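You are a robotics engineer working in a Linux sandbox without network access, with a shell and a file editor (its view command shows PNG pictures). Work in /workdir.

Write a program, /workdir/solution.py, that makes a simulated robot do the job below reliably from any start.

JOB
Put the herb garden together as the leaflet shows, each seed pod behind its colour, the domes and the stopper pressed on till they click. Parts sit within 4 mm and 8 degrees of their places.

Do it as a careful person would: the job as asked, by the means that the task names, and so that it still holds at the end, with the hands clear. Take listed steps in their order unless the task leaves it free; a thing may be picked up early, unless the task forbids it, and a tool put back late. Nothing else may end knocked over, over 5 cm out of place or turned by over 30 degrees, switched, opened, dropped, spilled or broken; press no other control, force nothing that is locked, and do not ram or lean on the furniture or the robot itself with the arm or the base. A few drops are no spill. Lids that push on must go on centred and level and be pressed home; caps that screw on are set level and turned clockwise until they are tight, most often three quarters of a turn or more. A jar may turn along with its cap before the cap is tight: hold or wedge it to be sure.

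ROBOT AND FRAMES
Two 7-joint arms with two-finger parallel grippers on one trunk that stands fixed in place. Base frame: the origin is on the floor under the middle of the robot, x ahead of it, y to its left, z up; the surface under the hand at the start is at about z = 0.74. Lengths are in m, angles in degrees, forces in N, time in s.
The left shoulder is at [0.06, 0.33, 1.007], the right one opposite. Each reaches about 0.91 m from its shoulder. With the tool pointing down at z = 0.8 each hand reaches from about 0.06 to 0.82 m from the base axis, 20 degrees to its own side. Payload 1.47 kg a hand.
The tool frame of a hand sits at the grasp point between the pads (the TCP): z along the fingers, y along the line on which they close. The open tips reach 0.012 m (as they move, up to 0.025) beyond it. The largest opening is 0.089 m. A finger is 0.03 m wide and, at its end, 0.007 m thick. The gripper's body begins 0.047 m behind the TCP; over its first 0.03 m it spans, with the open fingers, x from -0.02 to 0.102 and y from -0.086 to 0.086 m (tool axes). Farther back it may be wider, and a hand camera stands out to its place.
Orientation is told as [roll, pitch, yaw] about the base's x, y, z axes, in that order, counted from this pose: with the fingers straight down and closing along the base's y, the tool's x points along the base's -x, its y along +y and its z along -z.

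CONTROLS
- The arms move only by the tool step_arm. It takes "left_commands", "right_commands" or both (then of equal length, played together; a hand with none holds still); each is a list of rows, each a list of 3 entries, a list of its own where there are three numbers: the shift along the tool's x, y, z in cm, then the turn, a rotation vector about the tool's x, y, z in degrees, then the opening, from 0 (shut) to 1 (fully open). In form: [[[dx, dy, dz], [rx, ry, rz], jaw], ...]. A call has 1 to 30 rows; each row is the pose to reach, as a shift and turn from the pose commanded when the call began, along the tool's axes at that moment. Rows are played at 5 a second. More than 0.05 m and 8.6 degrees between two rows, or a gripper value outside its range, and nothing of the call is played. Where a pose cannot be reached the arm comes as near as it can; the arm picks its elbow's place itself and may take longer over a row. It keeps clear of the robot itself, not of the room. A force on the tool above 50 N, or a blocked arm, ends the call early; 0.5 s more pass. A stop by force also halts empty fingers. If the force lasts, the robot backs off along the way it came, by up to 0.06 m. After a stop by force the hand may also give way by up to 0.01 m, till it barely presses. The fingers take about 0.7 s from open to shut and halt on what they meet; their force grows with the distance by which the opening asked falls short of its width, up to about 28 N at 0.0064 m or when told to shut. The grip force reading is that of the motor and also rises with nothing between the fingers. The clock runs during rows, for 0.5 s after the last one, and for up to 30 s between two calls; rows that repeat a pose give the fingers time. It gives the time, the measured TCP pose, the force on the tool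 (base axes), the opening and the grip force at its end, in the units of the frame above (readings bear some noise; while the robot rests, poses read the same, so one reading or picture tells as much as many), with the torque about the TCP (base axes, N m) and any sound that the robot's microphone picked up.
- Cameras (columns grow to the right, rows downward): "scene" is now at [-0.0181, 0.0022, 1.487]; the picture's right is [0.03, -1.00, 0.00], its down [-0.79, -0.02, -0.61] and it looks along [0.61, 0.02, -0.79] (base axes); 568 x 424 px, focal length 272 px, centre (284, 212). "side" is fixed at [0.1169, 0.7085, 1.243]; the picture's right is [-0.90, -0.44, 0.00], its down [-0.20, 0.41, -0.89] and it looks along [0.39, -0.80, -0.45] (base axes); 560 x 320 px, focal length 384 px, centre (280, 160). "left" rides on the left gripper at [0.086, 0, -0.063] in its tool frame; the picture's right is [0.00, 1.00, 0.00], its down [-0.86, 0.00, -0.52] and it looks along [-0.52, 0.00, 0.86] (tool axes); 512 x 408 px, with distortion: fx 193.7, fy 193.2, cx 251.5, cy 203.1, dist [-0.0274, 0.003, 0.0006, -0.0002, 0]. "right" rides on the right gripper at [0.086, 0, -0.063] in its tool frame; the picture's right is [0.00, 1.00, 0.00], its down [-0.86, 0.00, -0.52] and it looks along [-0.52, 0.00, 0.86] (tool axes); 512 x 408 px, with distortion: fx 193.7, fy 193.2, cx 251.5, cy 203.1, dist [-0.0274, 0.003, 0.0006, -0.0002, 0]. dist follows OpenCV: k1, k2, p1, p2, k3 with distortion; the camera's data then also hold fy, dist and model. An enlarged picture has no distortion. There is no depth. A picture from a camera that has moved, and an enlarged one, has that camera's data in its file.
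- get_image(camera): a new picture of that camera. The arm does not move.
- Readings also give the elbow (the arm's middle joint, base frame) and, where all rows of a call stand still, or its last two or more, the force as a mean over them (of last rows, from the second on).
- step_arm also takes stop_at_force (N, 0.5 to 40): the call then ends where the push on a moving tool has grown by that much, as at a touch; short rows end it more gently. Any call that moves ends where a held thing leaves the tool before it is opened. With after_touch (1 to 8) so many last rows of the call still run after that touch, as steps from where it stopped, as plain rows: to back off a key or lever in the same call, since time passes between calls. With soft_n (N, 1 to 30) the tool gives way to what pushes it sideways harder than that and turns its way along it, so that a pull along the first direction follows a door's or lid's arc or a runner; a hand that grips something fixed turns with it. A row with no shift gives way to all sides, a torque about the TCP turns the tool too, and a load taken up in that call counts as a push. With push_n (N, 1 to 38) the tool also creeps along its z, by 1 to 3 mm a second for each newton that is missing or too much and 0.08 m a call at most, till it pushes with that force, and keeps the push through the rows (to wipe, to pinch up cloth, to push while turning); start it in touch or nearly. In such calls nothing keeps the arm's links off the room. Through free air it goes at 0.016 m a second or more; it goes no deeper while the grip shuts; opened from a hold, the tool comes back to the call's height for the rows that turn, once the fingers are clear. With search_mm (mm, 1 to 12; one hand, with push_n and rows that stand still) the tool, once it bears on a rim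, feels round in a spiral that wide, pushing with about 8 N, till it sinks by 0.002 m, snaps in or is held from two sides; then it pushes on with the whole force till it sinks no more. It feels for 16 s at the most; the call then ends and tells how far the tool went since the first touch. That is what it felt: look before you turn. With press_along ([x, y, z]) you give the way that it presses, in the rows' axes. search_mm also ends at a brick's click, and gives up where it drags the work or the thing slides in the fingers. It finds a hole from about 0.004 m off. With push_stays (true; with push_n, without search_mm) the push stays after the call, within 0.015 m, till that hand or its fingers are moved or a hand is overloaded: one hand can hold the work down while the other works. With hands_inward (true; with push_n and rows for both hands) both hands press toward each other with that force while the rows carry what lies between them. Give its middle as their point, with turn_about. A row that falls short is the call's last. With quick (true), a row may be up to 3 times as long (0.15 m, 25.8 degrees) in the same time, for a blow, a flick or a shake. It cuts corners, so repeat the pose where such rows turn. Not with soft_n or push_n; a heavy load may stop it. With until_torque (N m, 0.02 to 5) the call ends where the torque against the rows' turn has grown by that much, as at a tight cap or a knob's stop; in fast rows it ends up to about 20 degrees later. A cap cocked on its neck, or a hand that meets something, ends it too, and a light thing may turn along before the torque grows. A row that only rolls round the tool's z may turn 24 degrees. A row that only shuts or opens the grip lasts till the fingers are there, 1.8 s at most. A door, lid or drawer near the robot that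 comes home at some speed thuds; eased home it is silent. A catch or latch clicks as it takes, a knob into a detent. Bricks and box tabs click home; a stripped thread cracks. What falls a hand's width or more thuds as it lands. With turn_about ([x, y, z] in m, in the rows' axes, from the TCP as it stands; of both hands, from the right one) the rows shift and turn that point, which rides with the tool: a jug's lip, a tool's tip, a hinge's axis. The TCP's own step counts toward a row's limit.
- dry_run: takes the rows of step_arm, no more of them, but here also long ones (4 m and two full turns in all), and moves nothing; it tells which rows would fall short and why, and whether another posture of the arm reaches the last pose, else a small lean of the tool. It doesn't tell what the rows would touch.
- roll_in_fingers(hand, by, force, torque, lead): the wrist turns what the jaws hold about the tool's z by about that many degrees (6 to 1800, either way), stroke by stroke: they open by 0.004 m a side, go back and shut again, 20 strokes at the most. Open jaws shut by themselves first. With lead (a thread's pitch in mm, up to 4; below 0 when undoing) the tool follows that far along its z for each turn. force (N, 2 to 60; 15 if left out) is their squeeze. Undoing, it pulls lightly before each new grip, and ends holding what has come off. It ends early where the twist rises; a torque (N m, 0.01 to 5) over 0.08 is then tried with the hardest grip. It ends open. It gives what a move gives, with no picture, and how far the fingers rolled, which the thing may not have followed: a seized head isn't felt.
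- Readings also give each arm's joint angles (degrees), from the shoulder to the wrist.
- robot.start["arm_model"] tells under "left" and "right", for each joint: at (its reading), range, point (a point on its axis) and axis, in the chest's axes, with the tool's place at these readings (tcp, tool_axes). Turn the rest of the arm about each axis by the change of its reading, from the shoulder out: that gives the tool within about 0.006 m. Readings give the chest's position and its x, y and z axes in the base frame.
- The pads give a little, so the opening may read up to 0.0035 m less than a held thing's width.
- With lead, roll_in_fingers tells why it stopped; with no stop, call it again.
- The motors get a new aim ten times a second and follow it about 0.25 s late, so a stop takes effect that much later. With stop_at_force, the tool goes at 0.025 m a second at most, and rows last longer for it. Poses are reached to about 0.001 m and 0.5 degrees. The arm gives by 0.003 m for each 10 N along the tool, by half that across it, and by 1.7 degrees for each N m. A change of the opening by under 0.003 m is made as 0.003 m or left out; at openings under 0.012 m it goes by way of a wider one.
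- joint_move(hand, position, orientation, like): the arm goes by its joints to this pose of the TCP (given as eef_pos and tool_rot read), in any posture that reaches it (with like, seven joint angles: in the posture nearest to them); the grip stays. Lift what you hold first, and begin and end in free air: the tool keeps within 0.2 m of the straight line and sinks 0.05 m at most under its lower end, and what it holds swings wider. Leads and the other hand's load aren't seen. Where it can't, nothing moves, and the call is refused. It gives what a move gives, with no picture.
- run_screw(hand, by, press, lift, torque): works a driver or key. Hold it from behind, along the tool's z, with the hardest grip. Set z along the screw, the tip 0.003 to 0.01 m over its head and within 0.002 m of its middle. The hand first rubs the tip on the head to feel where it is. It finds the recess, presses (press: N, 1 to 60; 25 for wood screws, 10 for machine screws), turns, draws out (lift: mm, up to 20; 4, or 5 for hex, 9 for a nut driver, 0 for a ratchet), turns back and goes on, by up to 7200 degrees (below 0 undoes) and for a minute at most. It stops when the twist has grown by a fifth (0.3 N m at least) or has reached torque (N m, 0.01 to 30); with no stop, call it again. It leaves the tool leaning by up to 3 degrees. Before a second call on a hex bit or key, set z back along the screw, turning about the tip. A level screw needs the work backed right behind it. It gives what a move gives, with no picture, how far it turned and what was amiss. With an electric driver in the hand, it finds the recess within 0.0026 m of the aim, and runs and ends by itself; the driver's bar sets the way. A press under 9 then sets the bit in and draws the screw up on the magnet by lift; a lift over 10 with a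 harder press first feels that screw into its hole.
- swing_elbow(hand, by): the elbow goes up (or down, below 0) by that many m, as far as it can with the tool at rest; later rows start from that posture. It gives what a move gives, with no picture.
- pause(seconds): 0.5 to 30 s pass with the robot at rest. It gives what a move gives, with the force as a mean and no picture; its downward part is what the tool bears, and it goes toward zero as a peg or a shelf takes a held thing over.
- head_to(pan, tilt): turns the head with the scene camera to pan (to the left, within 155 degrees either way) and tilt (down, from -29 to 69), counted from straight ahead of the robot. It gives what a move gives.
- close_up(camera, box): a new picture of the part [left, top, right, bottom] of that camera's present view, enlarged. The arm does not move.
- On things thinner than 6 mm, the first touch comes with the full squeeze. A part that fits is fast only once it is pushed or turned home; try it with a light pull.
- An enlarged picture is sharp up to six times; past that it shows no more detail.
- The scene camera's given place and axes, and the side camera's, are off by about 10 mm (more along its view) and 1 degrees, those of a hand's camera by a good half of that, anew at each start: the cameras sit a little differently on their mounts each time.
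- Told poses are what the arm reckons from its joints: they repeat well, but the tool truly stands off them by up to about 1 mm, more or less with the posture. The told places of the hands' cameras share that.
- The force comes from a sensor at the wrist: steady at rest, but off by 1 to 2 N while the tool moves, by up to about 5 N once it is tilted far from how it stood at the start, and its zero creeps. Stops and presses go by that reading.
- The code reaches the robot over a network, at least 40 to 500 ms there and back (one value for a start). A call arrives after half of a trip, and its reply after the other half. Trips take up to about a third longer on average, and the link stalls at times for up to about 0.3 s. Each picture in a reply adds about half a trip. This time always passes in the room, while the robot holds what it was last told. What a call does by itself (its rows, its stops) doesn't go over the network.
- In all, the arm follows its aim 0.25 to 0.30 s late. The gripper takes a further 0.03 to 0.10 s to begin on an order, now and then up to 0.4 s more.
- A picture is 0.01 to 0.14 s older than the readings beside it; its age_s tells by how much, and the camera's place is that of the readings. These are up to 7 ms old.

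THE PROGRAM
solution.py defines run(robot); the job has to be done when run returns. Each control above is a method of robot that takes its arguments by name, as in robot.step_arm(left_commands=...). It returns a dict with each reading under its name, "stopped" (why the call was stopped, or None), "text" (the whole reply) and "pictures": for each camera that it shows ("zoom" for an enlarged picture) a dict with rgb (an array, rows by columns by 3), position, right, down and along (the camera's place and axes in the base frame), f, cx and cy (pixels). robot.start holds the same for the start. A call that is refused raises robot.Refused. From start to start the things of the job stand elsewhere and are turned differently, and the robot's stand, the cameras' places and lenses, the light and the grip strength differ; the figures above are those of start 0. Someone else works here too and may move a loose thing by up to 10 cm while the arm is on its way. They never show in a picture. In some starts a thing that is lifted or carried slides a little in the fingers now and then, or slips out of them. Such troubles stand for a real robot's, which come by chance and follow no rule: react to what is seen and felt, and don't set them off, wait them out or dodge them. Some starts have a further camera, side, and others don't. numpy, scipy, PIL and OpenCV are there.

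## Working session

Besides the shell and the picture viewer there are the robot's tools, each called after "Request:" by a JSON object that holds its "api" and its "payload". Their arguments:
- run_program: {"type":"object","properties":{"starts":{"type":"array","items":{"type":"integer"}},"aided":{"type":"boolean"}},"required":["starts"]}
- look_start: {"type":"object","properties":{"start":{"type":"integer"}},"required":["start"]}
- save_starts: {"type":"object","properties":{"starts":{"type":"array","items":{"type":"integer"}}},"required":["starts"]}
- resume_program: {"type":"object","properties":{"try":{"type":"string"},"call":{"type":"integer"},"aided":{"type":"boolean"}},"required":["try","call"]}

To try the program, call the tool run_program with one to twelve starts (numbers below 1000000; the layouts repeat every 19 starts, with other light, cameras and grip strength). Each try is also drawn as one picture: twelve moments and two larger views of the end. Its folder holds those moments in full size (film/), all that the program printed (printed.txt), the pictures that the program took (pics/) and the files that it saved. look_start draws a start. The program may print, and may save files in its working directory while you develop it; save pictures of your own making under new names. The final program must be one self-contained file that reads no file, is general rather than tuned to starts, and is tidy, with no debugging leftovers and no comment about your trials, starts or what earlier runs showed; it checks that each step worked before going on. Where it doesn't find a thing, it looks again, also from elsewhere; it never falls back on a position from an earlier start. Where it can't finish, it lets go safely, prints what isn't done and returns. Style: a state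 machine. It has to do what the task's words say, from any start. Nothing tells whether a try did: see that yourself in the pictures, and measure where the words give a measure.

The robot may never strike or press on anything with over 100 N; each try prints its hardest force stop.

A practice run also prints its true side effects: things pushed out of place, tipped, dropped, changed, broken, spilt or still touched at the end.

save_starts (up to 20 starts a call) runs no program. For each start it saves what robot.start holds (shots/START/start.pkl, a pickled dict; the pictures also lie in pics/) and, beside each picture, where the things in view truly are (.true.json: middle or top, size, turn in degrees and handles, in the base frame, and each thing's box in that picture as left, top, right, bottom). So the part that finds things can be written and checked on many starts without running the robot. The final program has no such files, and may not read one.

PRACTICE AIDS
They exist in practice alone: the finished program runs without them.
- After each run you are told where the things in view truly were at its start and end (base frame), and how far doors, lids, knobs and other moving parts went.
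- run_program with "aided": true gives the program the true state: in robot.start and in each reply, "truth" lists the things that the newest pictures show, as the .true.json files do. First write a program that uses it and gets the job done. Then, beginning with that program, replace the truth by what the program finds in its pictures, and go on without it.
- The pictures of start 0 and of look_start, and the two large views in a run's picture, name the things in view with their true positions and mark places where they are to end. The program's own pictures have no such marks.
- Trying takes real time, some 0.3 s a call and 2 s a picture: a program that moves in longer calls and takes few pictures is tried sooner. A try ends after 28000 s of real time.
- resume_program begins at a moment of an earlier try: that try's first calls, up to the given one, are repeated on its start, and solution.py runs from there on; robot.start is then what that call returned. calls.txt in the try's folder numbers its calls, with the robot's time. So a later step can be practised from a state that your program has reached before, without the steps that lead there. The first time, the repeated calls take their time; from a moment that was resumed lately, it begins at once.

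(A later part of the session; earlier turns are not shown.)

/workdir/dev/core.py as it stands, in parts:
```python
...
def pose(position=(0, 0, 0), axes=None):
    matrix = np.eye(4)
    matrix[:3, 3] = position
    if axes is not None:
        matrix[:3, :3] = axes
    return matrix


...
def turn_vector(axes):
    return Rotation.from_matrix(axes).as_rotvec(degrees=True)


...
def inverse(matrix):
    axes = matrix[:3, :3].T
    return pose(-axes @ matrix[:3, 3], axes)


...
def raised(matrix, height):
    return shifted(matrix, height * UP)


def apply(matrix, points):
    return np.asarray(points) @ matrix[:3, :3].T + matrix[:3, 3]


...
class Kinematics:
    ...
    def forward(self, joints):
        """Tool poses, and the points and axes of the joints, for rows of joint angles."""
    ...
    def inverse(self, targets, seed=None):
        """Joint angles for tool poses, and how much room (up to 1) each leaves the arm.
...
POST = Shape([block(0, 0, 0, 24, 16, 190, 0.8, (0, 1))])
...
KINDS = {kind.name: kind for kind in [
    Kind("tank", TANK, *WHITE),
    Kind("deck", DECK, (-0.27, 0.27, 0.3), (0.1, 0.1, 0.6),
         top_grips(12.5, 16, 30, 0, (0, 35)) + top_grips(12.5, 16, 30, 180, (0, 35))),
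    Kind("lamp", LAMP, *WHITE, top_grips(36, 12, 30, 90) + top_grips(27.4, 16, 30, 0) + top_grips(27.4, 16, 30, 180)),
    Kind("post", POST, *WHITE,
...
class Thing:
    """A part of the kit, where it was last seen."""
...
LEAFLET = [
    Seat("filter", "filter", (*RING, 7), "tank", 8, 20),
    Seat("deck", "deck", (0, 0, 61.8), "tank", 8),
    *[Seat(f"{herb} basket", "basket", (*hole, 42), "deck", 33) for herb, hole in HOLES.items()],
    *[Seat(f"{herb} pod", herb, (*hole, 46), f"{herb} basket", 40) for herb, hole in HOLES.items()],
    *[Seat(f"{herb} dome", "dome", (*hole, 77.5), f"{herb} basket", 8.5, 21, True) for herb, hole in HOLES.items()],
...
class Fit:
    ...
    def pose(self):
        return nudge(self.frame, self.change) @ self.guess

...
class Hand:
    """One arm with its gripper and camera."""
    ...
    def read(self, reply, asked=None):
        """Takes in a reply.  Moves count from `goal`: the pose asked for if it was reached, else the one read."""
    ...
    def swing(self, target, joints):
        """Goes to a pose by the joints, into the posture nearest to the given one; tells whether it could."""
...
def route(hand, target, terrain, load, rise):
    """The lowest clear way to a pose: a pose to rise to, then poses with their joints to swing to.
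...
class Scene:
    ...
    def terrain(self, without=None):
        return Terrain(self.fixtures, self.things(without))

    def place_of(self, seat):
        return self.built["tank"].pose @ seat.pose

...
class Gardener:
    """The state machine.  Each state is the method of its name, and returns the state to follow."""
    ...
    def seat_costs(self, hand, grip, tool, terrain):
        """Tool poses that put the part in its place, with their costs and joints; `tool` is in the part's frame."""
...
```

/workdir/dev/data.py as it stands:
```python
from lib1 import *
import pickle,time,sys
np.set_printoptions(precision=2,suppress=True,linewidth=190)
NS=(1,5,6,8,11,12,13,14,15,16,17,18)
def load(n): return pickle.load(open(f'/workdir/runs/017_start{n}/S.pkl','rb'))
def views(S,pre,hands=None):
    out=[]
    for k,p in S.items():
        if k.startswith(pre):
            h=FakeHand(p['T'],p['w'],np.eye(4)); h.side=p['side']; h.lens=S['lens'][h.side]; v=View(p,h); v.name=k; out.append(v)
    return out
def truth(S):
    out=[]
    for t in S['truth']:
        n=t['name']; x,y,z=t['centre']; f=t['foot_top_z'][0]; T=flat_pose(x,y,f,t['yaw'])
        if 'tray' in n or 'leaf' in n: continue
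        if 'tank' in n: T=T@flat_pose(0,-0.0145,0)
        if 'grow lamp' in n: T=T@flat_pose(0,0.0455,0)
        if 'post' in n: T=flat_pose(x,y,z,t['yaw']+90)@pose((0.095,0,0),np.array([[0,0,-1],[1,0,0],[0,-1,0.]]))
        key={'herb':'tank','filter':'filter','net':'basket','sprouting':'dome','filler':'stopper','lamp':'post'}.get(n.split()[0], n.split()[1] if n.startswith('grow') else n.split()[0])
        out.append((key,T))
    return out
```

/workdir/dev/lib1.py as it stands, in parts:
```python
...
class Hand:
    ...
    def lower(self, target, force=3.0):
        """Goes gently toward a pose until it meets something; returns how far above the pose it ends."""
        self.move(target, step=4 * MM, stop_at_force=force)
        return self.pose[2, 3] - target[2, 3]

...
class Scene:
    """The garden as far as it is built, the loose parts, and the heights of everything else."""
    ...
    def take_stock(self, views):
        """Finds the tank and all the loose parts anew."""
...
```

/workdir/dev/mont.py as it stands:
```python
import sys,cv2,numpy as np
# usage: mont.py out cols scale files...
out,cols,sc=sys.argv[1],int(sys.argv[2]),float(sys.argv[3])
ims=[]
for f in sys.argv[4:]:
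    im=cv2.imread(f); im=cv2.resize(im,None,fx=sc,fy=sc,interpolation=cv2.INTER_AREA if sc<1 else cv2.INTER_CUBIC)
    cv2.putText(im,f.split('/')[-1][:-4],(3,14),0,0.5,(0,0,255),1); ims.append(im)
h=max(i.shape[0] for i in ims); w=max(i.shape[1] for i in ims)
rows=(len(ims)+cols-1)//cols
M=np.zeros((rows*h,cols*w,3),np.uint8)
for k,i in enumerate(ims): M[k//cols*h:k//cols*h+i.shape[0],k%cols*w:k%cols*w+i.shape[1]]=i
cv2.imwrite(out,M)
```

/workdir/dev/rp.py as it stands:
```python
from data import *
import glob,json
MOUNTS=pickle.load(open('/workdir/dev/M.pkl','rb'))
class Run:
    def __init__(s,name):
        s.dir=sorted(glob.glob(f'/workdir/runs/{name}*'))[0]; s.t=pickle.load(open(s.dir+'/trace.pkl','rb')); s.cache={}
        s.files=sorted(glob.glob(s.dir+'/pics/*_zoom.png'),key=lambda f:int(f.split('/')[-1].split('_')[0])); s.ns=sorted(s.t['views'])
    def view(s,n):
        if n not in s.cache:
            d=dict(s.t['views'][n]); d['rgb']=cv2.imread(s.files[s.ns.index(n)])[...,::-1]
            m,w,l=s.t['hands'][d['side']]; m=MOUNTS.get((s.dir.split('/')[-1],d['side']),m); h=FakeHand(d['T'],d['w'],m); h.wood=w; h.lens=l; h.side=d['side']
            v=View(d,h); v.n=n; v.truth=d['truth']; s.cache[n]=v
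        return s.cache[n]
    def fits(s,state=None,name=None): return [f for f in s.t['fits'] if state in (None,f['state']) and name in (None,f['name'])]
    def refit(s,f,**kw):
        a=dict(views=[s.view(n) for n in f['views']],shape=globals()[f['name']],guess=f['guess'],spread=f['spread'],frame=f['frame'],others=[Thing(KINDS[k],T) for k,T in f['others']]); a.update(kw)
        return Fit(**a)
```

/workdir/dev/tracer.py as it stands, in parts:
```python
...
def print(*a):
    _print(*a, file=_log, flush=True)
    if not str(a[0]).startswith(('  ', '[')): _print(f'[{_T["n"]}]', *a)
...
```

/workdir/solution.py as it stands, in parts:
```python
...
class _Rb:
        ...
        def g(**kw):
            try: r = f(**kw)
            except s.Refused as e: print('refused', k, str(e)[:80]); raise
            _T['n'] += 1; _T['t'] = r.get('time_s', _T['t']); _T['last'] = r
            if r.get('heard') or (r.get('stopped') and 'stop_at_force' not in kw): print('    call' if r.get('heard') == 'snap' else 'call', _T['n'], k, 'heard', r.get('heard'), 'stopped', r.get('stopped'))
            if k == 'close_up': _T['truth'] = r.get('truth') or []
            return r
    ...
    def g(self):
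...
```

Request:
{"api": "run_program", "payload": {"starts": [7,8,9,10,11,12,13,15,16,17,18,33], "aided": true}}

```text
start 7: the program ran to its end; ended at 639 s after 336 calls; force stops 0; side effects: garden post is still touched; picture: runs/023_start7/film.png
truly, at the start (base frame, m): herb garden tank middle [0.593, 0.018, 0.775], turned 178.0 degrees; filter cartridge middle [0.686, 0.397, 0.77], turned -96.0 degrees; grow deck middle [0.562, 0.276, 0.76], turned -6.0 degrees; net basket middle [0.461, 0.42, 0.766], turned -96.0 degrees; basil seed pod middle [0.441, -0.308, 0.772], turned -90.0 degrees; net basket middle [0.536, 0.412, 0.766], turned -96.0 degrees; chive seed pod middle [0.441, -0.183, 0.772], turned -90.0 degrees; net basket middle [0.612, 0.404, 0.766], turned -96.0 degrees; thyme seed pod middle [0.441, -0.245, 0.772], turned -90.0 degrees; lamp post middle [0.564, -0.389, 0.752], turned -90.0 degrees; grow lamp middle [0.593, -0.298, 0.761], turned -180.0 degrees; sprouting dome middle [0.685, -0.178, 0.761], turned -90.0 degrees; sprouting dome middle [0.608, -0.179, 0.761], turned -90.0 degrees; sprouting dome middle [0.518, -0.179, 0.761], turned -90.0 degrees; filler stopper middle [0.512, -0.335, 0.755], turned -90.0 degrees; brown parts tray middle [0.563, -0.277, 0.747], turned -90.0 degrees
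truly, at the end (base frame, m): herb garden tank middle [0.598, 0.017, 0.775], turned 177.0 degrees; filter cartridge middle [0.635, 0.007, 0.773], turned -24.0 degrees; grow deck middle [0.598, 0.03, 0.818], turned 177.0 degrees; net basket middle [0.597, 0.04, 0.804], turned -129.0 degrees; basil seed pod middle [0.672, 0.037, 0.814], turned -73.0 degrees; net basket middle [0.672, 0.037, 0.804], turned -128.0 degrees; chive seed pod middle [0.597, 0.039, 0.814], turned -79.0 degrees; net basket middle [0.523, 0.043, 0.804], turned -128.0 degrees; thyme seed pod middle [0.522, 0.043, 0.814], turned -62.0 degrees; lamp post middle [0.564, -0.389, 0.943], turned -90.0 degrees; grow lamp middle [0.593, -0.298, 0.761], turned -180.0 degrees; sprouting dome middle [0.597, 0.04, 0.834], turned -62.0 degrees; sprouting dome middle [0.523, 0.043, 0.834], turned -62.0 degrees; sprouting dome middle [0.672, 0.037, 0.834], turned -62.0 degrees; filler stopper middle [0.484, 0.004, 0.817], turned -107.0 degrees; brown parts tray middle [0.563, -0.277, 0.747], turned -90.0 degrees
[325] refused joint_move it found no way there; nothing moved
[326] refused joint_move it found no way there; nothing moved
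[327] refused joint_move it found no way there; nothing moved
[327] post: there is no clear way for the right hand
[327] refused joint_move it found no way there; nothing moved
[327] post: there is no clear way for the right hand
[327] refused joint_move it found no way there; nothing moved
[327] post: there is no clear way for the right hand
[327] refused joint_move it found no way there; nothing moved
[327] post: there is no clear way for the right hand
[327] refused joint_move it found no way there; nothing moved
[327] post: there is no clear way for the right hand
[327] refused joint_move it found no way there; nothing moved
[327] post: there is no clear way for the right hand
[327] refused joint_move it found no way there; nothing moved
[327] post: there is no clear way for the right hand

start 8: the simulator could not run this start; take another

start 9: the simulator could not run this start; take another

start 10: the program ran to its end; ended at 740 s after 365 calls; force stops 0; side effects: none; picture: runs/023_start10/film.png
truly, at the start (base frame, m): herb garden tank middle [0.524, -0.078, 0.775], turned 10.0 degrees; filter cartridge middle [0.642, 0.296, 0.77], turned -93.0 degrees; grow deck middle [0.523, 0.168, 0.76], turned -3.0 degrees; net basket middle [0.415, 0.307, 0.766], turned -93.0 degrees; basil seed pod middle [0.398, -0.417, 0.772], turned -89.0 degrees; net basket middle [0.491, 0.303, 0.766], turned -93.0 degrees; chive seed pod middle [0.395, -0.292, 0.772], turned -89.0 degrees; net basket middle [0.567, 0.299, 0.766], turned -93.0 degrees; thyme seed pod middle [0.397, -0.354, 0.772], turned -89.0 degrees; lamp post middle [0.522, -0.496, 0.752], turned -89.0 degrees; grow lamp middle [0.55, -0.404, 0.761],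 turned -179.0 degrees; sprouting dome middle [0.655, -0.301, 0.761], turned -3.0 degrees; sprouting dome middle [0.562, -0.285, 0.761], turned -89.0 degrees; sprouting dome middle [0.472, -0.287, 0.761], turned -89.0 degrees; filler stopper middle [0.469, -0.444, 0.755], turned -89.0 degrees; brown parts tray middle [0.519, -0.384, 0.747], turned -89.0 degrees
truly, at the end (base frame, m): herb garden tank middle [0.529, -0.074, 0.775], turned 11.0 degrees; filter cartridge middle [0.492, -0.074, 0.773], turned -141.0 degrees; grow deck middle [0.531, -0.088, 0.818], turned 11.0 degrees; net basket middle [0.606, -0.084, 0.804], turned 143.0 degrees; basil seed pod middle [0.46, -0.112, 0.814], turned -48.0 degrees; net basket middle [0.532, -0.099, 0.804], turned -142.0 degrees; chive seed pod middle [0.532, -0.099, 0.814], turned -78.0 degrees; net basket middle [0.46, -0.113, 0.804], turned -97.0 degrees; thyme seed pod middle [0.606, -0.085, 0.814], turned -63.0 degrees; lamp post middle [0.518, -0.017, 0.865], turned 11.0 degrees; grow lamp middle [0.527, -0.062, 0.948], turned 11.0 degrees; sprouting dome middle [0.46, -0.113, 0.834], turned 22.0 degrees; sprouting dome middle [0.532, -0.099, 0.834], turned -63.0 degrees; sprouting dome middle [0.606, -0.084, 0.834], turned -63.0 degrees; filler stopper middle [0.635, -0.036, 0.817], turned 72.0 degrees; brown parts tray middle [0.519, -0.384, 0.747], turned -89.0 degrees
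[365] The herb garden is put together.

start 11: the simulator could not run this start; take another

start 12: the simulator could not run this start; take another

start 13: the simulator could not run this start; take another

start 15: the simulator could not run this start; take another

start 16: the program did not end by itself; ended at 68 s after 48 calls; force stops 0; side effects: none; picture: runs/023_start16/film.png
truly, at the start (base frame, m): herb garden tank middle [0.531, 0.058, 0.775], turned -174.0 degrees; filter cartridge middle [0.635, 0.401, 0.77], turned -88.0 degrees; grow deck middle [0.529, 0.264, 0.76], turned 2.0 degrees; net basket middle [0.409, 0.393, 0.766], turned -88.0 degrees; basil seed pod middle [0.385, -0.299, 0.772], turned -92.0 degrees; net basket middle [0.485, 0.396, 0.766], turned -88.0 degrees; chive seed pod middle [0.389, -0.174, 0.772], turned -92.0 degrees; net basket middle [0.561, 0.398, 0.766], turned -88.0 degrees; thyme seed pod middle [0.387, -0.236, 0.772], turned -92.0 degrees; lamp post middle [0.504, -0.386, 0.752], turned -92.0 degrees; grow lamp middle [0.537, -0.295, 0.761], turned 178.0 degrees; sprouting dome middle [0.633, -0.18, 0.761], turned -92.0 degrees; sprouting dome middle [0.556, -0.177, 0.761], turned -92.0 degrees; sprouting dome middle [0.466, -0.174, 0.761], turned -92.0 degrees; filler stopper middle [0.454, -0.33, 0.755], turned -92.0 degrees; brown parts tray middle [0.507, -0.274, 0.747], turned -92.0 degrees
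truly, at the end (base frame, m): herb garden tank middle [0.531, 0.058, 0.775], turned -174.0 degrees; filter cartridge middle [0.635, 0.401, 0.77], turned -88.0 degrees; grow deck middle [0.529, 0.264, 0.76], turned 2.0 degrees; net basket middle [0.409, 0.393, 0.766], turned -88.0 degrees; basil seed pod middle [0.385, -0.299, 0.772], turned -92.0 degrees; net basket middle [0.485, 0.396, 0.766], turned -88.0 degrees; chive seed pod middle [0.389, -0.174, 0.772], turned -92.0 degrees; net basket middle [0.561, 0.398, 0.766], turned -88.0 degrees; thyme seed pod middle [0.387, -0.236, 0.772], turned -92.0 degrees; lamp post middle [0.504, -0.386, 0.752], turned -92.0 degrees; grow lamp middle [0.537, -0.295, 0.761], turned 178.0 degrees; sprouting dome middle [0.633, -0.18, 0.761], turned -92.0 degrees; sprouting dome middle [0.556, -0.177, 0.761], turned -92.0 degrees; sprouting dome middle [0.466, -0.174, 0.761], turned -92.0 degrees; filler stopper middle [0.454, -0.33, 0.755], turned -92.0 degrees; brown parts tray middle [0.507, -0.274, 0.747], turned -92.0 degrees

start 17: the program did not end by itself; ended at 81 s after 49 calls; force stops 0; side effects: none; picture: runs/023_start17/film.png
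truly, at the start (base frame, m): herb garden tank middle [0.528, 0.089, 0.775], turned 2.0 degrees; filter cartridge middle [0.643, 0.46, 0.77], turned -91.0 degrees; grow deck middle [0.529, 0.33, 0.76], turned -1.0 degrees; net basket middle [0.416, 0.465, 0.766], turned -91.0 degrees; basil seed pod middle [0.41, -0.255, 0.772], turned -90.0 degrees; net basket middle [0.492, 0.463, 0.766], turned -91.0 degrees; chive seed pod middle [0.41, -0.13, 0.772], turned -90.0 degrees; net basket middle [0.568, 0.462, 0.766], turned -91.0 degrees; thyme seed pod middle [0.41, -0.192, 0.772], turned -90.0 degrees; lamp post middle [0.532, -0.337, 0.752], turned -90.0 degrees; grow lamp middle [0.562, -0.246, 0.761], turned 180.0 degrees; sprouting dome middle [0.654, -0.127, 0.761], turned -90.0 degrees; sprouting dome middle [0.587, -0.114, 0.761], turned -148.0 degrees; sprouting dome middle [0.487, -0.127, 0.761], turned -90.0 degrees; filler stopper middle [0.48, -0.283, 0.755], turned -90.0 degrees; brown parts tray middle [0.532, -0.225, 0.747], turned -90.0 degrees
truly, at the end (base frame, m): herb garden tank middle [0.528, 0.089, 0.775], turned 2.0 degrees; filter cartridge middle [0.643, 0.46, 0.77], turned -91.0 degrees; grow deck middle [0.529, 0.33, 0.76], turned -1.0 degrees; net basket middle [0.416, 0.465, 0.766], turned -91.0 degrees; basil seed pod middle [0.41, -0.255, 0.772], turned -90.0 degrees; net basket middle [0.492, 0.463, 0.766], turned -91.0 degrees; chive seed pod middle [0.41, -0.13, 0.772], turned -90.0 degrees; net basket middle [0.568, 0.462, 0.766], turned -91.0 degrees; thyme seed pod middle [0.41, -0.192, 0.772], turned -90.0 degrees; lamp post middle [0.532, -0.337, 0.752], turned -90.0 degrees; grow lamp middle [0.562, -0.246, 0.761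], turned 180.0 degrees; sprouting dome middle [0.654, -0.127, 0.761], turned -90.0 degrees; sprouting dome middle [0.587, -0.114, 0.761], turned -148.0 degrees; sprouting dome middle [0.487, -0.127, 0.761], turned -90.0 degrees; filler stopper middle [0.48, -0.283, 0.755], turned -90.0 degrees; brown parts tray middle [0.532, -0.225, 0.747], turned -90.0 degrees

start 18: the program ran to its end; ended at 778 s after 449 calls; force stops 0; side effects: none; picture: runs/023_start18/film.png
truly, at the start (base frame, m): herb garden tank middle [0.52, 0.058, 0.775], turned -1.0 degrees; filter cartridge middle [0.649, 0.422, 0.77], turned -91.0 degrees; grow deck middle [0.535, 0.291, 0.76], turned -1.0 degrees; net basket middle [0.422, 0.425, 0.766], turned -91.0 degrees; basil seed pod middle [0.41, -0.255, 0.772], turned -90.0 degrees; net basket middle [0.498, 0.424, 0.766], turned -91.0 degrees; chive seed pod middle [0.41, -0.13, 0.772], turned -90.0 degrees; net basket middle [0.574, 0.423, 0.766], turned -91.0 degrees; thyme seed pod middle [0.41, -0.192, 0.772], turned -90.0 degrees; lamp post middle [0.532, -0.337, 0.752], turned -90.0 degrees; grow lamp middle [0.562, -0.246, 0.761], turned 180.0 degrees; sprouting dome middle [0.654, -0.127, 0.761], turned -90.0 degrees; sprouting dome middle [0.582, -0.114, 0.761], turned -45.0 degrees; sprouting dome middle [0.487, -0.127, 0.761], turned -90.0 degrees; filler stopper middle [0.48, -0.283, 0.755], turned -90.0 degrees; brown parts tray middle [0.532, -0.225, 0.747], turned -90.0 degrees
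truly, at the end (base frame, m): herb garden tank middle [0.523, 0.055, 0.775], turned 2.0 degrees; filter cartridge middle [0.486, 0.062, 0.774], turned -166.0 degrees; grow deck middle [0.523, 0.041, 0.818], turned 2.0 degrees; net basket middle [0.598, 0.033, 0.804], turned -134.0 degrees; basil seed pod middle [0.446, 0.029, 0.814], turned -59.0 degrees; net basket middle [0.523, 0.031, 0.804], turned -150.0 degrees; chive seed pod middle [0.523, 0.031, 0.814], turned -75.0 degrees; net basket middle [0.447, 0.029, 0.804], turned -105.0 degrees; thyme seed pod middle [0.598, 0.033, 0.814], turned -59.0 degrees; lamp post middle [0.521, 0.113, 0.865], turned -178.0 degrees; grow lamp middle [0.522, 0.067, 0.948], turned 2.0 degrees; sprouting dome middle [0.598, 0.033, 0.834], turned -74.0 degrees; sprouting dome middle [0.523, 0.031, 0.834], turned 0.0 degrees; sprouting dome middle [0.447, 0.029, 0.834], turned -74.0 degrees; filler stopper middle [0.634, 0.075, 0.817], turned -135.0 degrees; brown parts tray middle [0.536, 0.346, 0.747], turned -91.0 degrees
[105] filter: the part does not go in
[150] filter: the part does not go in
[449] The herb garden is put together.

start 33: the program did not end by itself; ended at 74 s after 51 calls; force stops 0; side effects: none; picture: runs/023_start33/film.png
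truly, at the start (base frame, m): herb garden tank middle [0.665, 0.029, 0.775], turned -162.0 degrees; filter cartridge middle [0.735, 0.431, 0.77], turned -87.0 degrees; grow deck middle [0.63, 0.292, 0.76], turned 3.0 degrees; net basket middle [0.508, 0.418, 0.766], turned -87.0 degrees; basil seed pod middle [0.491, -0.283, 0.772], turned -94.0 degrees; net basket middle [0.584, 0.423, 0.766], turned -87.0 degrees; chive seed pod middle [0.499, -0.158, 0.772], turned -94.0 degrees; net basket middle [0.66, 0.427, 0.766], turned -87.0 degrees; thyme seed pod middle [0.495, -0.22, 0.772], turned -94.0 degrees; lamp post middle [0.607, -0.373, 0.752], turned -94.0 degrees; grow lamp middle [0.643, -0.284, 0.761], turned 176.0 degrees; sprouting dome middle [0.743, -0.172, 0.761], turned -94.0 degrees; sprouting dome middle [0.666, -0.166, 0.761], turned -94.0 degrees; sprouting dome middle [0.576, -0.16, 0.761], turned -94.0 degrees; filler stopper middle [0.559, -0.315, 0.755], turned -94.0 degrees; brown parts tray middle [0.615, -0.261, 0.747], turned -94.0 degrees
truly, at the end (base frame, m): herb garden tank middle [0.665, 0.029, 0.775], turned -162.0 degrees; filter cartridge middle [0.735, 0.431, 0.77], turned -87.0 degrees; grow deck middle [0.63, 0.292, 0.76], turned 3.0 degrees; net basket middle [0.508, 0.418, 0.766], turned -87.0 degrees; basil seed pod middle [0.491, -0.283, 0.772], turned -94.0 degrees; net basket middle [0.584, 0.423, 0.766], turned -87.0 degrees; chive seed pod middle [0.499, -0.158, 0.772], turned -94.0 degrees; net basket middle [0.66, 0.427, 0.766], turned -87.0 degrees; thyme seed pod middle [0.495, -0.22, 0.772], turned -94.0 degrees; lamp post middle [0.607, -0.373, 0.752], turned -94.0 degrees; grow lamp middle [0.643, -0.284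, 0.761], turned 176.0 degrees; sprouting dome middle [0.743, -0.172, 0.761], turned -94.0 degrees; sprouting dome middle [0.666, -0.166, 0.761], turned -94.0 degrees; sprouting dome middle [0.576, -0.16, 0.761], turned -94.0 degrees; filler stopper middle [0.559, -0.315, 0.755], turned -94.0 degrees; brown parts tray middle [0.615, -0.261, 0.747], turned -94.0 degrees
```

```bash
cd /workdir; free -m; cat /sys/fs/cgroup/memory.events /sys/fs/cgroup/memory.max /sys/fs/cgroup/memory.peak 2>&1 | tr '\n' ' '; df -h /workdir /tmp | tail -2; du -sh runs; ls runs/023_start16 runs/023_start8; tail -3 runs/023_start16/printed.txt runs/023_start16/log.txt | cut -c1-200; dmesg 2>/dev/null | tail -3; cd dev; cat > e11.py <<'E'
from rp import *
import resource,tracemalloc
def rss(): return resource.getrusage(0).ru_maxrss//1024
print('import',rss())
r=Run('021_start2'); V=[r.view(n) for n in r.ns if r.t['views'][n]['state']=='calibrate' and r.t['views'][n]['T'][2,3]>1.09]
print('views',len(V),rss()); sc=Scene(); t=time.time(); sc.take_stock(V); print('stock',rss(),time.time()-t,len(sc.loose))
E
python e11.py
```

```text
               total        used        free      shared  buff/cache   available
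Mem:            3984         335        3631          13         239        3649
Swap:              0           0           0
cat: /sys/fs/cgroup/memory.events: No such file or directory cat: /sys/fs/cgroup/memory.max: No such file or directory cat: /sys/fs/cgroup/memory.peak: No such file or directory /dev/vda        252G  2.5G   79G   3% /
/dev/vda        252G  2.5G   79G   3% /
981M	runs
runs/023_start16:
calls.txt
f025_calibrate.jpg
f048_calibrate.jpg
film
film.png
log.txt
pics
printed.txt
solution.py

runs/023_start8:
f026_calibrate.jpg
f053_calibrate.jpg
log.txt
pics
printed.txt
solution.py
import 100
views 4 133
stock 314 26.702073574066162 14tail: option used in invalid context -- 3
```

```bash
cd /workdir/runs; grep -A32 "== filter" 023_start18/log.txt | cut -c1-130; grep -A8 "== post" 023_start7/log.txt | cut -c1-130;  grep -A26 "== post" 023_start18/log.txt | cut -c1-130; cd ../dev; python mont.py /tmp/m.png 3 0.95 $(ls ../runs/023_start18/f*align.jpg | head -6)
```

```text
  == filter left at [649.27 421.92 770.35] heading -15 lean 0
    55 approach FILTER  q0.53 n224 d[-0.1  -0.57  0.42  0.    0.    0.  ]
    57 grasp    lower -> 0.2 F[ 0.   0.  -0.2]
    call 59 width 31.6
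    call 63 place heading -92 lean -0 [ 30.  14.   2. 120.  -1.  46. -59.]
    64 align    FILTER  q0.57 n190 d[-0.16 -0.58 -0.9  -0.12  0.05  0.01]
    64 align    FILTER  q0.57 n188 d[-0.23 -0.59 -0.81 -0.21  0.12  0.01]
    64 align    TANK    q0.50 n226 d[-0.61 -0.1   0.27  0.    0.   -1.  ]
    67 align    FILTER  q0.66 n213 d[ 0.43  0.31  0.02 -0.06  0.08  0.01]
    67 align    FILTER  q0.66 n214 d[-0.03  0.27  0.63 -0.11  0.37  0.02]
    67 align    TANK    q0.47 n487 d[-0.15  0.36 -0.13  0.    0.   -1.04]
    69 align    FILTER  q0.65 n209 d[-0.31  0.04  0.08 -0.03  0.02  0.01]
    69 align    FILTER  q0.67 n211 d[-0.53  0.02  0.37 -0.05  0.15 -0.03]
    69 align    TANK    q0.51 n753 d[-0.12  1.06 -0.66  0.    0.   -0.97]
    71 insert   lower -> 12.1 F[-1.   0.1 -1.8]
    73 insert   press 20 idle[-0.1 -0.1 -0.2] moved[ 0.5  0.1 -4.5] F[ 0.1 -0.5  0.1]
    75 insert   lower -> 7.9 F[ 1.2 -0.6 -1.1]
    77 insert   press 20 idle[ 0.  -0.2 -4.8] moved[-0.8  0.6 -0.2] F[0.2 0.3 2. ]
    79 insert   lower -> 7.8 F[ 0.8 -0.5 -0.8]
    81 insert   press 20 idle[ 0.   0.3 -4.5] moved[-0.7  0.4 -0.1] F[-1.2  1.   1.9]
    83 insert   lower -> 7.7 F[ 0.2  0.  -1.3]
    85 insert   press 20 idle[ 0.   0.  -4.6] moved[-0.8  0.3 -0.2] F[ 0.2  0.6 -0.2]
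    87 insert   lower -> 7.7 F[ 0.7  0.  -1.3]
    89 insert   press 20 idle[-0.2  0.3 -4.5] moved[-1.1  0.6 -0.1] F[-0.3  0.   2. ]
    91 insert   lower -> 7.7 F[ 0.6  0.1 -1.2]
    93 insert   press 20 idle[ 0.1  0.3 -4.7] moved[-0.3  0.6 -0.2] F[ 0.7 -0.3 -0.3]
    95 insert   lower -> 7.4 F[ 0.2 -0.1 -0.9]
    97 insert   press 20 idle[ 0.  -0.2 -4.7] moved[-0.5  0.3 -0.1] F[-0.1  0.2  0.2]
    99 insert   lower -> 7.9 F[-0.1  0.1 -3.1]
    101 insert   press 20 idle[-0.1  0.2 -5. ] moved[-0.1  0.8  0.1] F[-0.2  0.  -4.2]
    103 insert   lower -> 8.1 F[ 0.1  0.4 -2.8]
    105 insert   press 20 idle[ 0.4 -0.1 -4.8] moved[ 0.5  0.4 -0.1] F[ 0.1  0.3 -3.9]
filter: the part does not go in
  == post right at [ 563.12 -389.53  752.36] heading 0 lean 45
    320 approach POST    q0.77 n160 d[ 1.67  1.   -1.49  0.    0.    0.07]
    322 grasp    lower -> -0.0 F[ 1.   0.3 -0.2]
    call 324 width 24.1
refused joint_move it found no way there; nothing moved
refused joint_move it found no way there; nothing moved
refused joint_move it found no way there; nothing moved
post: there is no clear way for the right hand
[327 634s cpu167] recover
  == post right at [ 531.49 -336.86  752.38] heading -0 lean 45
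    405 approach POST    q0.86 n160 d[ 0.88 -0.25 -1.01  0.    0.   -0.03]
    407 grasp    lower -> 0.3 F[-0.4 -0.9 -0.1]
    call 409 width 24.0
    call 412 place heading -90 lean -45 [ 26.  16.   8. 107.  54.  45.  87.]
    413 align    POST    q0.83 n107 d[ 0.26  0.22 -1.09  0.04  0.02 -0.09]
    413 align    POST    q0.82 n107 d[-0.52  0.25 -0.92  0.08  0.53 -0.07]
    413 align    TANK    q0.89 n90 d[ 0.21  0.17 -0.64  0.    0.    0.54]
    416 align    POST    q0.88 n131 d[-1.05 -0.19  0.89 -0.01 -0.01  0.07]
    416 align    POST    q0.88 n130 d[-0.61 -0.2   0.69  0.   -0.32  0.09]
    416 align    TANK    q0.90 n147 d[ 0.3   0.29 -0.58  0.    0.    0.74]
    418 align    POST    q0.92 n133 d[-0.02 -0.14 -0.55 -0.01  0.01  0.03]
    418 align    POST    q0.92 n133 d[-0.35 -0.16 -0.37 -0.02  0.23  0.03]
    418 align    TANK    q0.92 n239 d[ 0.28  0.47 -0.59 -0.    0.    0.89]
    420 insert   lower -> 41.0 F[ 1.2 -2.3  1.5]
    422 insert   press 5 idle[ 1.  -2.1  1.7] moved[  0.6   0.5 -12.8] F[ 1.1 -2.   1.7]
    424 insert   lower -> 4.3 F[ 1.3 -2.3  2.5]
    427 check    POST    q0.71 n118 d[ 0.12  0.03 -0.   -1.99  0.07  0.01]
[427 740s cpu161] choose
  == lamp right at [ 562.17 -246.3   762.92] heading -90 lean 10
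    431 approach LAMP    q0.82 n190 d[-0.69  0.65 -0.95  0.    0.    0.07]
    433 grasp    lower -> 0.6 F[ 0.2 -0.2 -0.2]
    call 435 width 36.0
    call 438 place heading 91 lean 10 [ 39.  29.   4.  68.   5.  76. -50.]
    439 align    LAMP    q0.64 n97 d[ 2.52 -0.03 -0.95 -0.03 -0.18  0.07]
    439 align    LAMP    q0.72 n99 d[ 1.73 -0.09  0.32 -0.11 -0.69  0.11]
    439 align    POST    q0.79 n74 d[ 0.01 -0.21 -0.11 -0.33  0.13  0.13]
```

View /tmp/m.png

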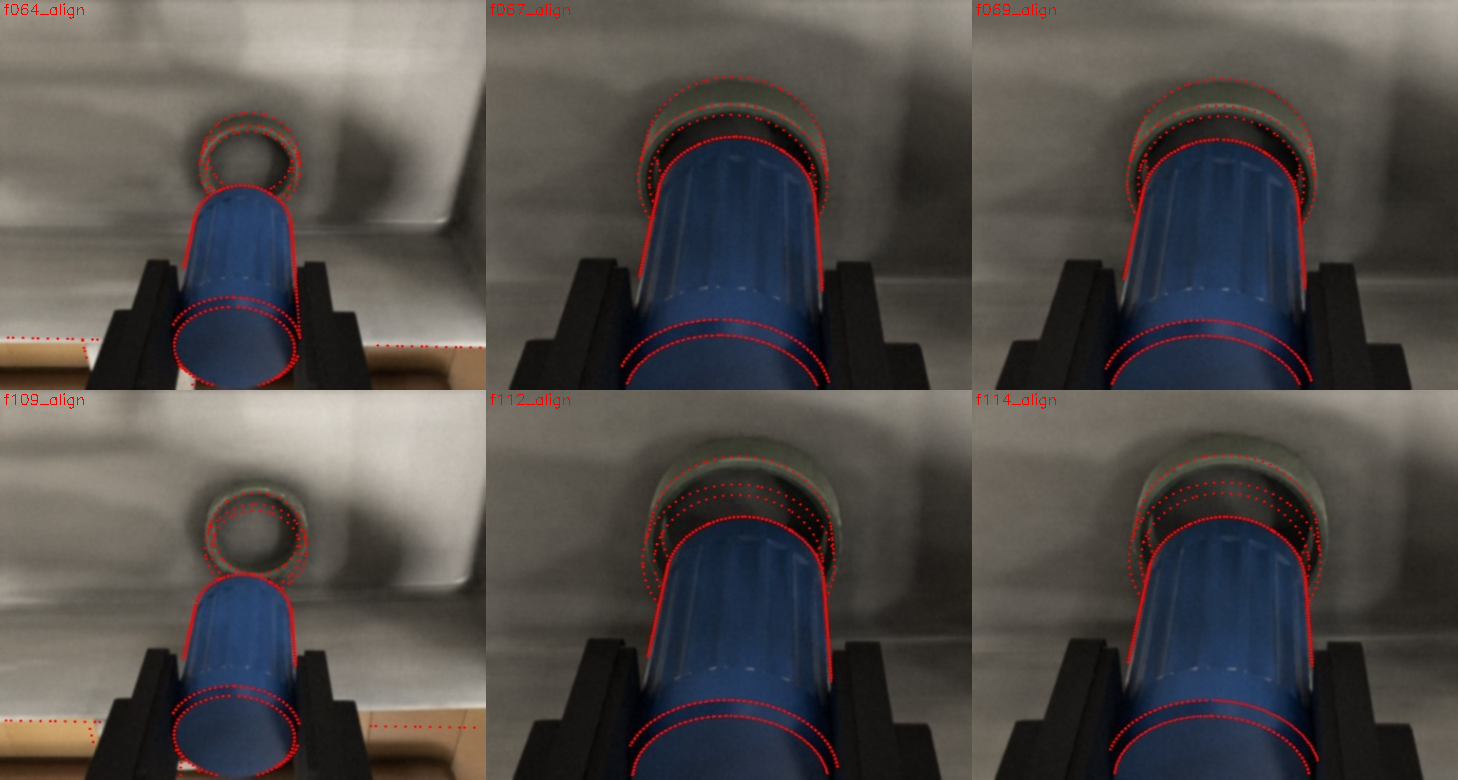

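```bash
cd /workdir/dev; cat > e12.py <<'E'
from rp import *
r=Run('023_start18')
for f in r.fits():
    if f['name'] in('FILTER','TANK') and f['state'] in('align','check') and f['n']<170 and f['spread'][4]!=3:
        V=r.t['views'][f['n']]; t=[t for t in V['truth'] if f['name'].lower() in t['name']]
        print(f['n'],f['name'],f['pose'][:3,3]*1000,t and (t[0]['centre'],t[0]['foot_top_z'],t[0]['yaw'],t[0]['tilt']), V['T'][2,3])
E
python e12.py; sed -n '/does not go in/,$p' ../runs/023_start18/log.txt | sed -n '30,56p' | cut -c1-120; grep -h -A1 "insert   lower" ../runs/02[13]*/log.txt | grep -B1 "press 20" | grep -v "^--" | cut -c1-90 | head -24
```

```text
64 FILTER [484.25  69.15 790.86] ([0.485, 0.069, 0.816], [0.79, 0.842], -168.0, 0) 0.8498
64 TANK [519.33  45.   740.27] ([0.52, 0.058, 0.775], [0.74, 0.81], -1.0, 0) 0.8498
67 FILTER [482.2   68.67 760.44] ([0.483, 0.069, 0.785], [0.759, 0.811], -169.0, 0) 0.8194
67 TANK [519.77  45.44 739.87] ([0.52, 0.058, 0.775], [0.74, 0.81], -1.0, 0) 0.8194
69 FILTER [483.25  69.96 759.36] ([0.484, 0.07, 0.784], [0.758, 0.81], -169.0, 0) 0.8184
69 TANK [519.84  46.18 739.34] ([0.52, 0.058, 0.775], [0.74, 0.81], -1.0, 0) 0.8184
109 FILTER [483.25  70.2  789.77] ([0.484, 0.07, 0.814], [0.788, 0.841], -169.0, 0) 0.8485
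109 TANK [516.07  42.3  739.39] ([0.517, 0.051, 0.775], [0.74, 0.81], 1.0, 0) 0.8485
112 FILTER [479.09  65.96 758.66] ([0.479, 0.066, 0.784], [0.758, 0.81], -169.0, 0) 0.8181
112 TANK [517.15  41.79 739.85] ([0.517, 0.051, 0.775], [0.74, 0.81], 1.0, 0) 0.8181
114 FILTER [479.85  65.96 759.28] ([0.48, 0.066, 0.784], [0.758, 0.81], -169.0, 0) 0.8188
114 TANK [516.94  41.53 740.12] ([0.517, 0.051, 0.775], [0.74, 0.81], 1.0, 0) 0.8188
154 FILTER [480.7   68.76 788.6 ] ([0.481, 0.066, 0.816], [0.788, 0.843], -170.0, 4) 0.8495
154 TANK [518.03  36.85 740.1 ] ([0.518, 0.05, 0.775], [0.74, 0.81], 1.0, 0) 0.8495
157 FILTER [479.85  59.43 759.53] ([0.48, 0.06, 0.785], [0.759, 0.811], -167.0, 0) 0.8188
157 TANK [518.04  37.86 739.22] ([0.518, 0.05, 0.775], [0.74, 0.81], 1.0, 0) 0.8188
159 FILTER [480.78  60.36 759.12] ([0.481, 0.061, 0.784], [0.758, 0.811], -167.0, 0) 0.8186
159 TANK [518.09  37.82 739.26] ([0.518, 0.05, 0.775], [0.74, 0.81], 1.0, 0) 0.8186
166 FILTER [481.13  60.52 748.8 ] ([0.481, 0.06, 0.774], [0.748, 0.8], -167.0, 0) 0.8776
    150 insert   press 20 idle[ 0.4 -0.2 -0.2] moved[ 0.2  0.3 -0.1] F[ 1.  -0.6  1.5]
filter: the part does not go in
[150 272s cpu136] recover
    call 153 place heading -93 lean -0 [ 31.  14.   1. 120.  -1.  46. -60.]
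    154 align    FILTER  q0.50 n184 d[-3.2  -0.4   1.4   0.12 -0.03 -0.01]
    154 align    FILTER  q0.57 n179 d[ 0.42 -0.35 -0.74  0.12 -4.22  0.02]
    154 align    TANK    q0.42 n260 d[ 0.09 -6.25  0.1  -0.    0.    2.44]
    157 align    FILTER  q0.71 n229 d[-0.14  0.22  0.55  0.04  0.1   0.  ]
    157 align    FILTER  q0.71 n230 d[-0.29  0.21  0.75  0.04  0.22  0.01]
    157 align    TANK    q0.50 n498 d[ 0.09 -5.27 -0.78 -0.    0.    2.48]
    159 align    FILTER  q0.72 n226 d[ 0.01  0.17  0.21 -0.    0.07  0.01]
    159 align    FILTER  q0.72 n226 d[-0.16  0.16  0.43 -0.01  0.17  0.01]
    159 align    TANK    q0.53 n776 d[ 0.13 -5.32 -0.74  0.    0.    2.48]
    161 insert   lower -> 11.3 F[ 0.  -1.2 -0.8]
    163 insert   press 20 idle[ 0.3  0.2 -1.3] moved[-0.1  0.5 -6. ] F[ 0.2  0.1 -0.2]
    166 check    FILTER  q0.68 n270 d[ 0.55  0.23  2.54  0.31 -0.13  0.  ]
[166 294s cpu137] choose
  == deck left at [535.22 290.31 759.63] heading -1 lean 0
    169 approach DECK    q0.83 n400 d[ 0.25  0.32  0.2   0.    0.   -0.07]
    171 grasp    lower -> -0.3 F[ 0.1  0.  -0.7]
    call 173 width 12.8
    call 176 place heading -0 lean 0 [ 35.  16.   1. 111.  -0.  53.  36.]
    177 align    DECK    q0.78 n275 d[-0.15 -0.26  0.2   0.02  0.01 -0.  ]
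    177 align    DECK    q0.78 n275 d[-0.15 -0.25  0.18  0.04  0.02 -0.01]
    177 align    TANK    q0.71 n105 d[-0.81  2.97 -0.19  0.    0.    1.11]
    180 align    DECK    q0.75 n288 d[ 0.11 -0.26  0.24  0.03 -0.07  0.01]
    180 align    DECK    q0.74 n282 d[ 0.16 -0.28  0.23  0.03 -0.13  0.06]
    129 insert   lower -> 8.8 F[ 0.3 -0.3  0. ]
    131 insert   press 20 idle[ 0.1 -0.1 -0.3] moved[ 0.3  0.  -6.7] F[1.2 0.4 0.5]
    91 insert   lower -> 9.3 F[-0.5 -0.1 -3.2]
    93 insert   press 20 idle[-0.2  0.3  0.3] moved[-0.2  0.3 -5.7] F[0.9 1.1 0.9]
    71 insert   lower -> 10.5 F[1.1 0.4 0.3]
    73 insert   press 20 idle[0.5 0.3 0.2] moved[ 0.1 -0.2 -4.6] F[0.2 0.  1.4]
    69 insert   lower -> 8.8 F[ 1.  -0.6  0. ]
    71 insert   press 20 idle[ 0.2 -0.2 -0.1] moved[-0.8  0.  -7.2] F[ 0.6 -0.1  0.5]
    68 insert   lower -> 9.3 F[-0.8  0.2 -1. ]
    70 insert   press 20 idle[-0.6  0.2  0. ] moved[-0.4 -0.9 -6.5] F[-1.  -0.9  0.1]
    72 insert   lower -> 8.2 F[-0.1  0.5 -3.1]
    74 insert   press 20 idle[ 0.3  0.2 -0.4] moved[ 1.1 -0.5 -4.8] F[1.8 0.2 0.5]
    68 insert   lower -> 8.7 F[ 0.8  0.1 -0.2]
    70 insert   press 20 idle[ 0.3 -0.3 -0.1] moved[-0.7  0.3 -6.1] F[-0.7  0.   2.9]
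    72 insert   lower -> 8.6 F[ 0.2 -0.1  0.3]
    74 insert   press 20 idle[-0.4  0.   0.2] moved[ 0.4  0.5 -6.4] F[ 0.2 -0.1  0.9]
    73 insert   lower -> 10.0 F[ 0.6 -0.4 -1.2]
    75 insert   press 20 idle[ 0.3 -0.1 -0.2] moved[ 0.1  0.1 -6.4] F[ 0.5 -0.4  0.6]
    71 insert   lower -> 12.1 F[-1.   0.1 -1.8]
    73 insert   press 20 idle[-0.1 -0.1 -0.2] moved[ 0.5  0.1 -4.5] F[ 0.1 -0.5  0.1]
    75 insert   lower -> 7.9 F[ 1.2 -0.6 -1.1]
    77 insert   press 20 idle[ 0.  -0.2 -4.8] moved[-0.8  0.6 -0.2] F[0.2 0.3 2. ]
    79 insert   lower -> 7.8 F[ 0.8 -0.5 -0.8]
    81 insert   press 20 idle[ 0.   0.3 -4.5] moved[-0.7  0.4 -0.1] F[-1.2  1.   1.9]
```

```bash
cd /workdir/dev; cat > e10.py <<'E'
from rp import *
class Rb:
    start=pickle.load(open('/workdir/shots/0/start.pkl','rb'))
r=Run('023_start7'); g=Gardener(Rb); h=g.hand=g.hands[1]; sc=g.scene
P=r.fits('approach','POST')[-1]['pose']; tank=r.fits('align','DECK')[-1]['pose']@inverse(LEAFLET[1].pose); g.seat=LEAFLET[-2]; g.thing=Thing(KINDS['post'],P)
sc.built={'tank':Thing(KINDS['tank'],tank)}
for s in LEAFLET[:-2]: sc.built[s.name]=Thing(s.kind,sc.place_of(s))
g.grip=[x for x in KINDS['post'].grips if x.cost==0][0]; h.pose=raised(P@g.grip.tool,0.03); h.joints=h.arm.inverse([h.pose])[0][0]; h.opening=.024
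print(h.joints); ter=sc.terrain(); tools,c,j=g.seat_costs(h,g.grip,g.grip.tool,ter); print(c,j); k=(c+abs(j[:,6]-h.joints[6])/1200).argmin()
st,stops=route(h,raised(tools[k],.075),ter,apply(inverse(g.grip.tool),POST.corners),0)
J=[h.arm.inverse([st],h.joints)[0][0]]+[s[1] for s in stops]; print(np.array(J))
for a,b in zip(J,J[1:]): print(h.arm.forward(np.linspace(a,b,7))[0][:,:3,3])
print(h.arm.low,h.arm.high)
pickle.dump((st,stops),open('/tmp/tg.pkl','wb'))
E
python e10.py; cat core.py - > ../solution.py <<'E'

import pickle
def run(robot):
    np.set_printoptions(precision=2,suppress=True,linewidth=200)
    now=robot.start; s0=pickle.load(open('/workdir/shots/0/start.pkl','rb')); st,stops=pickle.load(open('/tmp/tg.pkl','rb'))
    class R:
        start=s0; Refused=robot.Refused
        def __getattr__(s,k): return getattr(robot,k)
    h=Hand(R(),'right'); h.read(now); h.jaw=0
    print(h.joints, h.pose[:3,3], now['right_elbow'])
    J0=h.joints.copy(); P0=h.pose.copy(); T,J1=stops[-1]
    for share in (1,.9,.75,.6,.45,.3,.15):
        J=J0+share*(J1-J0); ok=h.swing(h.arm.forward(J[None])[0][0],J); print(share,ok,h.joints,J)
        if ok: break
    for k in range(1,5):
        Jk=J+k/4*(J1-J); ok=h.swing(h.arm.forward(Jk[None])[0][0],Jk); print('on',k,ok,h.joints,Jk)
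    way=inverse(h.pose)@T
    print(robot.dry_run(right_commands=[[(100*way[:3,3]).tolist(),turn_vector(way[:3,:3]).tolist(),0]])['text'][:600])
    print('back',h.swing(P0,J0),h.joints)
E
```

```text
[-15.92  19.84   1.48 157.25 -15.12 -42.06   0.39]
[ inf 0.07] [[  -6.5   134.72 -105.76   28.   -111.83  175.17 -213.84]
 [   9.42   21.81    5.    108.28   56.85   51.34   68.67]]
[[-19.85   4.38   2.74 158.84 -25.33 -29.25   9.79]
 [  9.94  15.8    3.43 104.96  52.22  57.73  77.1 ]]
[[ 0.52 -0.39  0.87]
 [ 0.56 -0.41  0.86]
 [ 0.59 -0.39  0.86]
 [ 0.6  -0.35  0.87]
 [ 0.61 -0.28  0.88]
 [ 0.61 -0.18  0.92]
 [ 0.59 -0.07  0.98]]
[-175. -116. -175.   -3. -175.  -95. -175.] [175. 118. 175. 181. 175. 178. 175.]
```

Request:
{"api": "resume_program", "payload": {"try": "023_start7", "call": 325}}

```text
start 7: the program ran to its end; ended at 639 s after 12 calls; force stops 0; side effects: garden post is still touched; picture: runs/024_start7/film.png
truly, at the start (base frame, m): herb garden tank middle [0.593, 0.018, 0.775], turned 178.0 degrees; filter cartridge middle [0.686, 0.397, 0.77], turned -96.0 degrees; grow deck middle [0.562, 0.276, 0.76], turned -6.0 degrees; net basket middle [0.461, 0.42, 0.766], turned -96.0 degrees; basil seed pod middle [0.441, -0.308, 0.772], turned -90.0 degrees; net basket middle [0.536, 0.412, 0.766], turned -96.0 degrees; chive seed pod middle [0.441, -0.183, 0.772], turned -90.0 degrees; net basket middle [0.612, 0.404, 0.766], turned -96.0 degrees; thyme seed pod middle [0.441, -0.245, 0.772], turned -90.0 degrees; lamp post middle [0.564, -0.389, 0.752], turned -90.0 degrees; grow lamp middle [0.593, -0.298, 0.761], turned -180.0 degrees; sprouting dome middle [0.685, -0.178, 0.761], turned -90.0 degrees; sprouting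 dome middle [0.608, -0.179, 0.761], turned -90.0 degrees; sprouting dome middle [0.518, -0.179, 0.761], turned -90.0 degrees; filler stopper middle [0.512, -0.335, 0.755], turned -90.0 degrees; brown parts tray middle [0.563, -0.277, 0.747], turned -90.0 degrees
truly, at the end (base frame, m): herb garden tank middle [0.598, 0.017, 0.775], turned 177.0 degrees; filter cartridge middle [0.635, 0.007, 0.773], turned -24.0 degrees; grow deck middle [0.598, 0.03, 0.818], turned 177.0 degrees; net basket middle [0.597, 0.04, 0.804], turned -129.0 degrees; basil seed pod middle [0.672, 0.037, 0.814], turned -73.0 degrees; net basket middle [0.672, 0.037, 0.804], turned -128.0 degrees; chive seed pod middle [0.597, 0.039, 0.814], turned -79.0 degrees; net basket middle [0.523, 0.043, 0.804], turned -128.0 degrees; thyme seed pod middle [0.522, 0.043, 0.814], turned -62.0 degrees; lamp post middle [0.595, -0.043, 0.94], turned 177.0 degrees; grow lamp middle [0.593, -0.298, 0.761], turned -180.0 degrees; sprouting dome middle [0.597, 0.04, 0.834], turned -62.0 degrees; sprouting dome middle [0.523, 0.043, 0.834], turned -62.0 degrees; sprouting dome middle [0.672, 0.037, 0.834], turned -62.0 degrees; filler stopper middle [0.484, 0.004, 0.817], turned -107.0 degrees; brown parts tray middle [0.563, -0.277, 0.747], turned -90.0 degrees
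[-18.3  -0.1  -0.4 158.4 -32.3 -25.2  16. ] [ 0.52 -0.39  0.89] [0.1088, -0.347, 1.3001]
1 False [-18.3  -0.1  -0.4 158.4 -32.3 -25.2  16. ] [  9.94  15.8    3.43 104.96  52.22  57.73  77.1 ]
0.9 False [-18.3  -0.1  -0.4 158.4 -32.3 -25.2  16. ] [  7.12  14.21   3.05 110.31  43.77  49.44  70.99]
0.75 False [-18.3  -0.1  -0.4 158.4 -32.3 -25.2  16. ] [  2.88  11.83   2.47 118.32  31.09  37.    61.83]
0.6 False [-18.3  -0.1  -0.4 158.4 -32.3 -25.2  16. ] [ -1.35   9.44   1.9  126.34  18.41  24.56  52.66]
0.45 False [-18.3  -0.1  -0.4 158.4 -32.3 -25.2  16. ] [ -5.59   7.06   1.32 134.35   5.74  12.12  43.5 ]
0.3 True [-14.1   4.8   4.9 142.1  -7.3   0.   34.5] [ -9.83   4.67   0.75 142.37  -6.94  -0.32  34.33]
on 1 True [ -5.6   7.4   2.  132.9   7.8  14.4  44.8] [ -4.88   7.45   1.42 133.02   7.85  14.19  45.02]
on 2 True [ -3.6  10.1   5.9 123.9  21.1  28.4  57.1] [  0.06  10.24   2.09 123.67  22.64  28.7   55.72]
on 3 True [  5.1  12.9   2.6 114.5  37.4  43.2  66.1] [  5.    13.02   2.76 114.31  37.43  43.22  66.41]
on 4 True [  9.4  15.7   4.  105.   52.   57.8  77.3] [  9.94  15.8    3.43 104.96  52.22  57.73  77.1 ]
every row is in reach
back False [  9.4  15.7   4.  105.   52.   57.8  77.3]
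```

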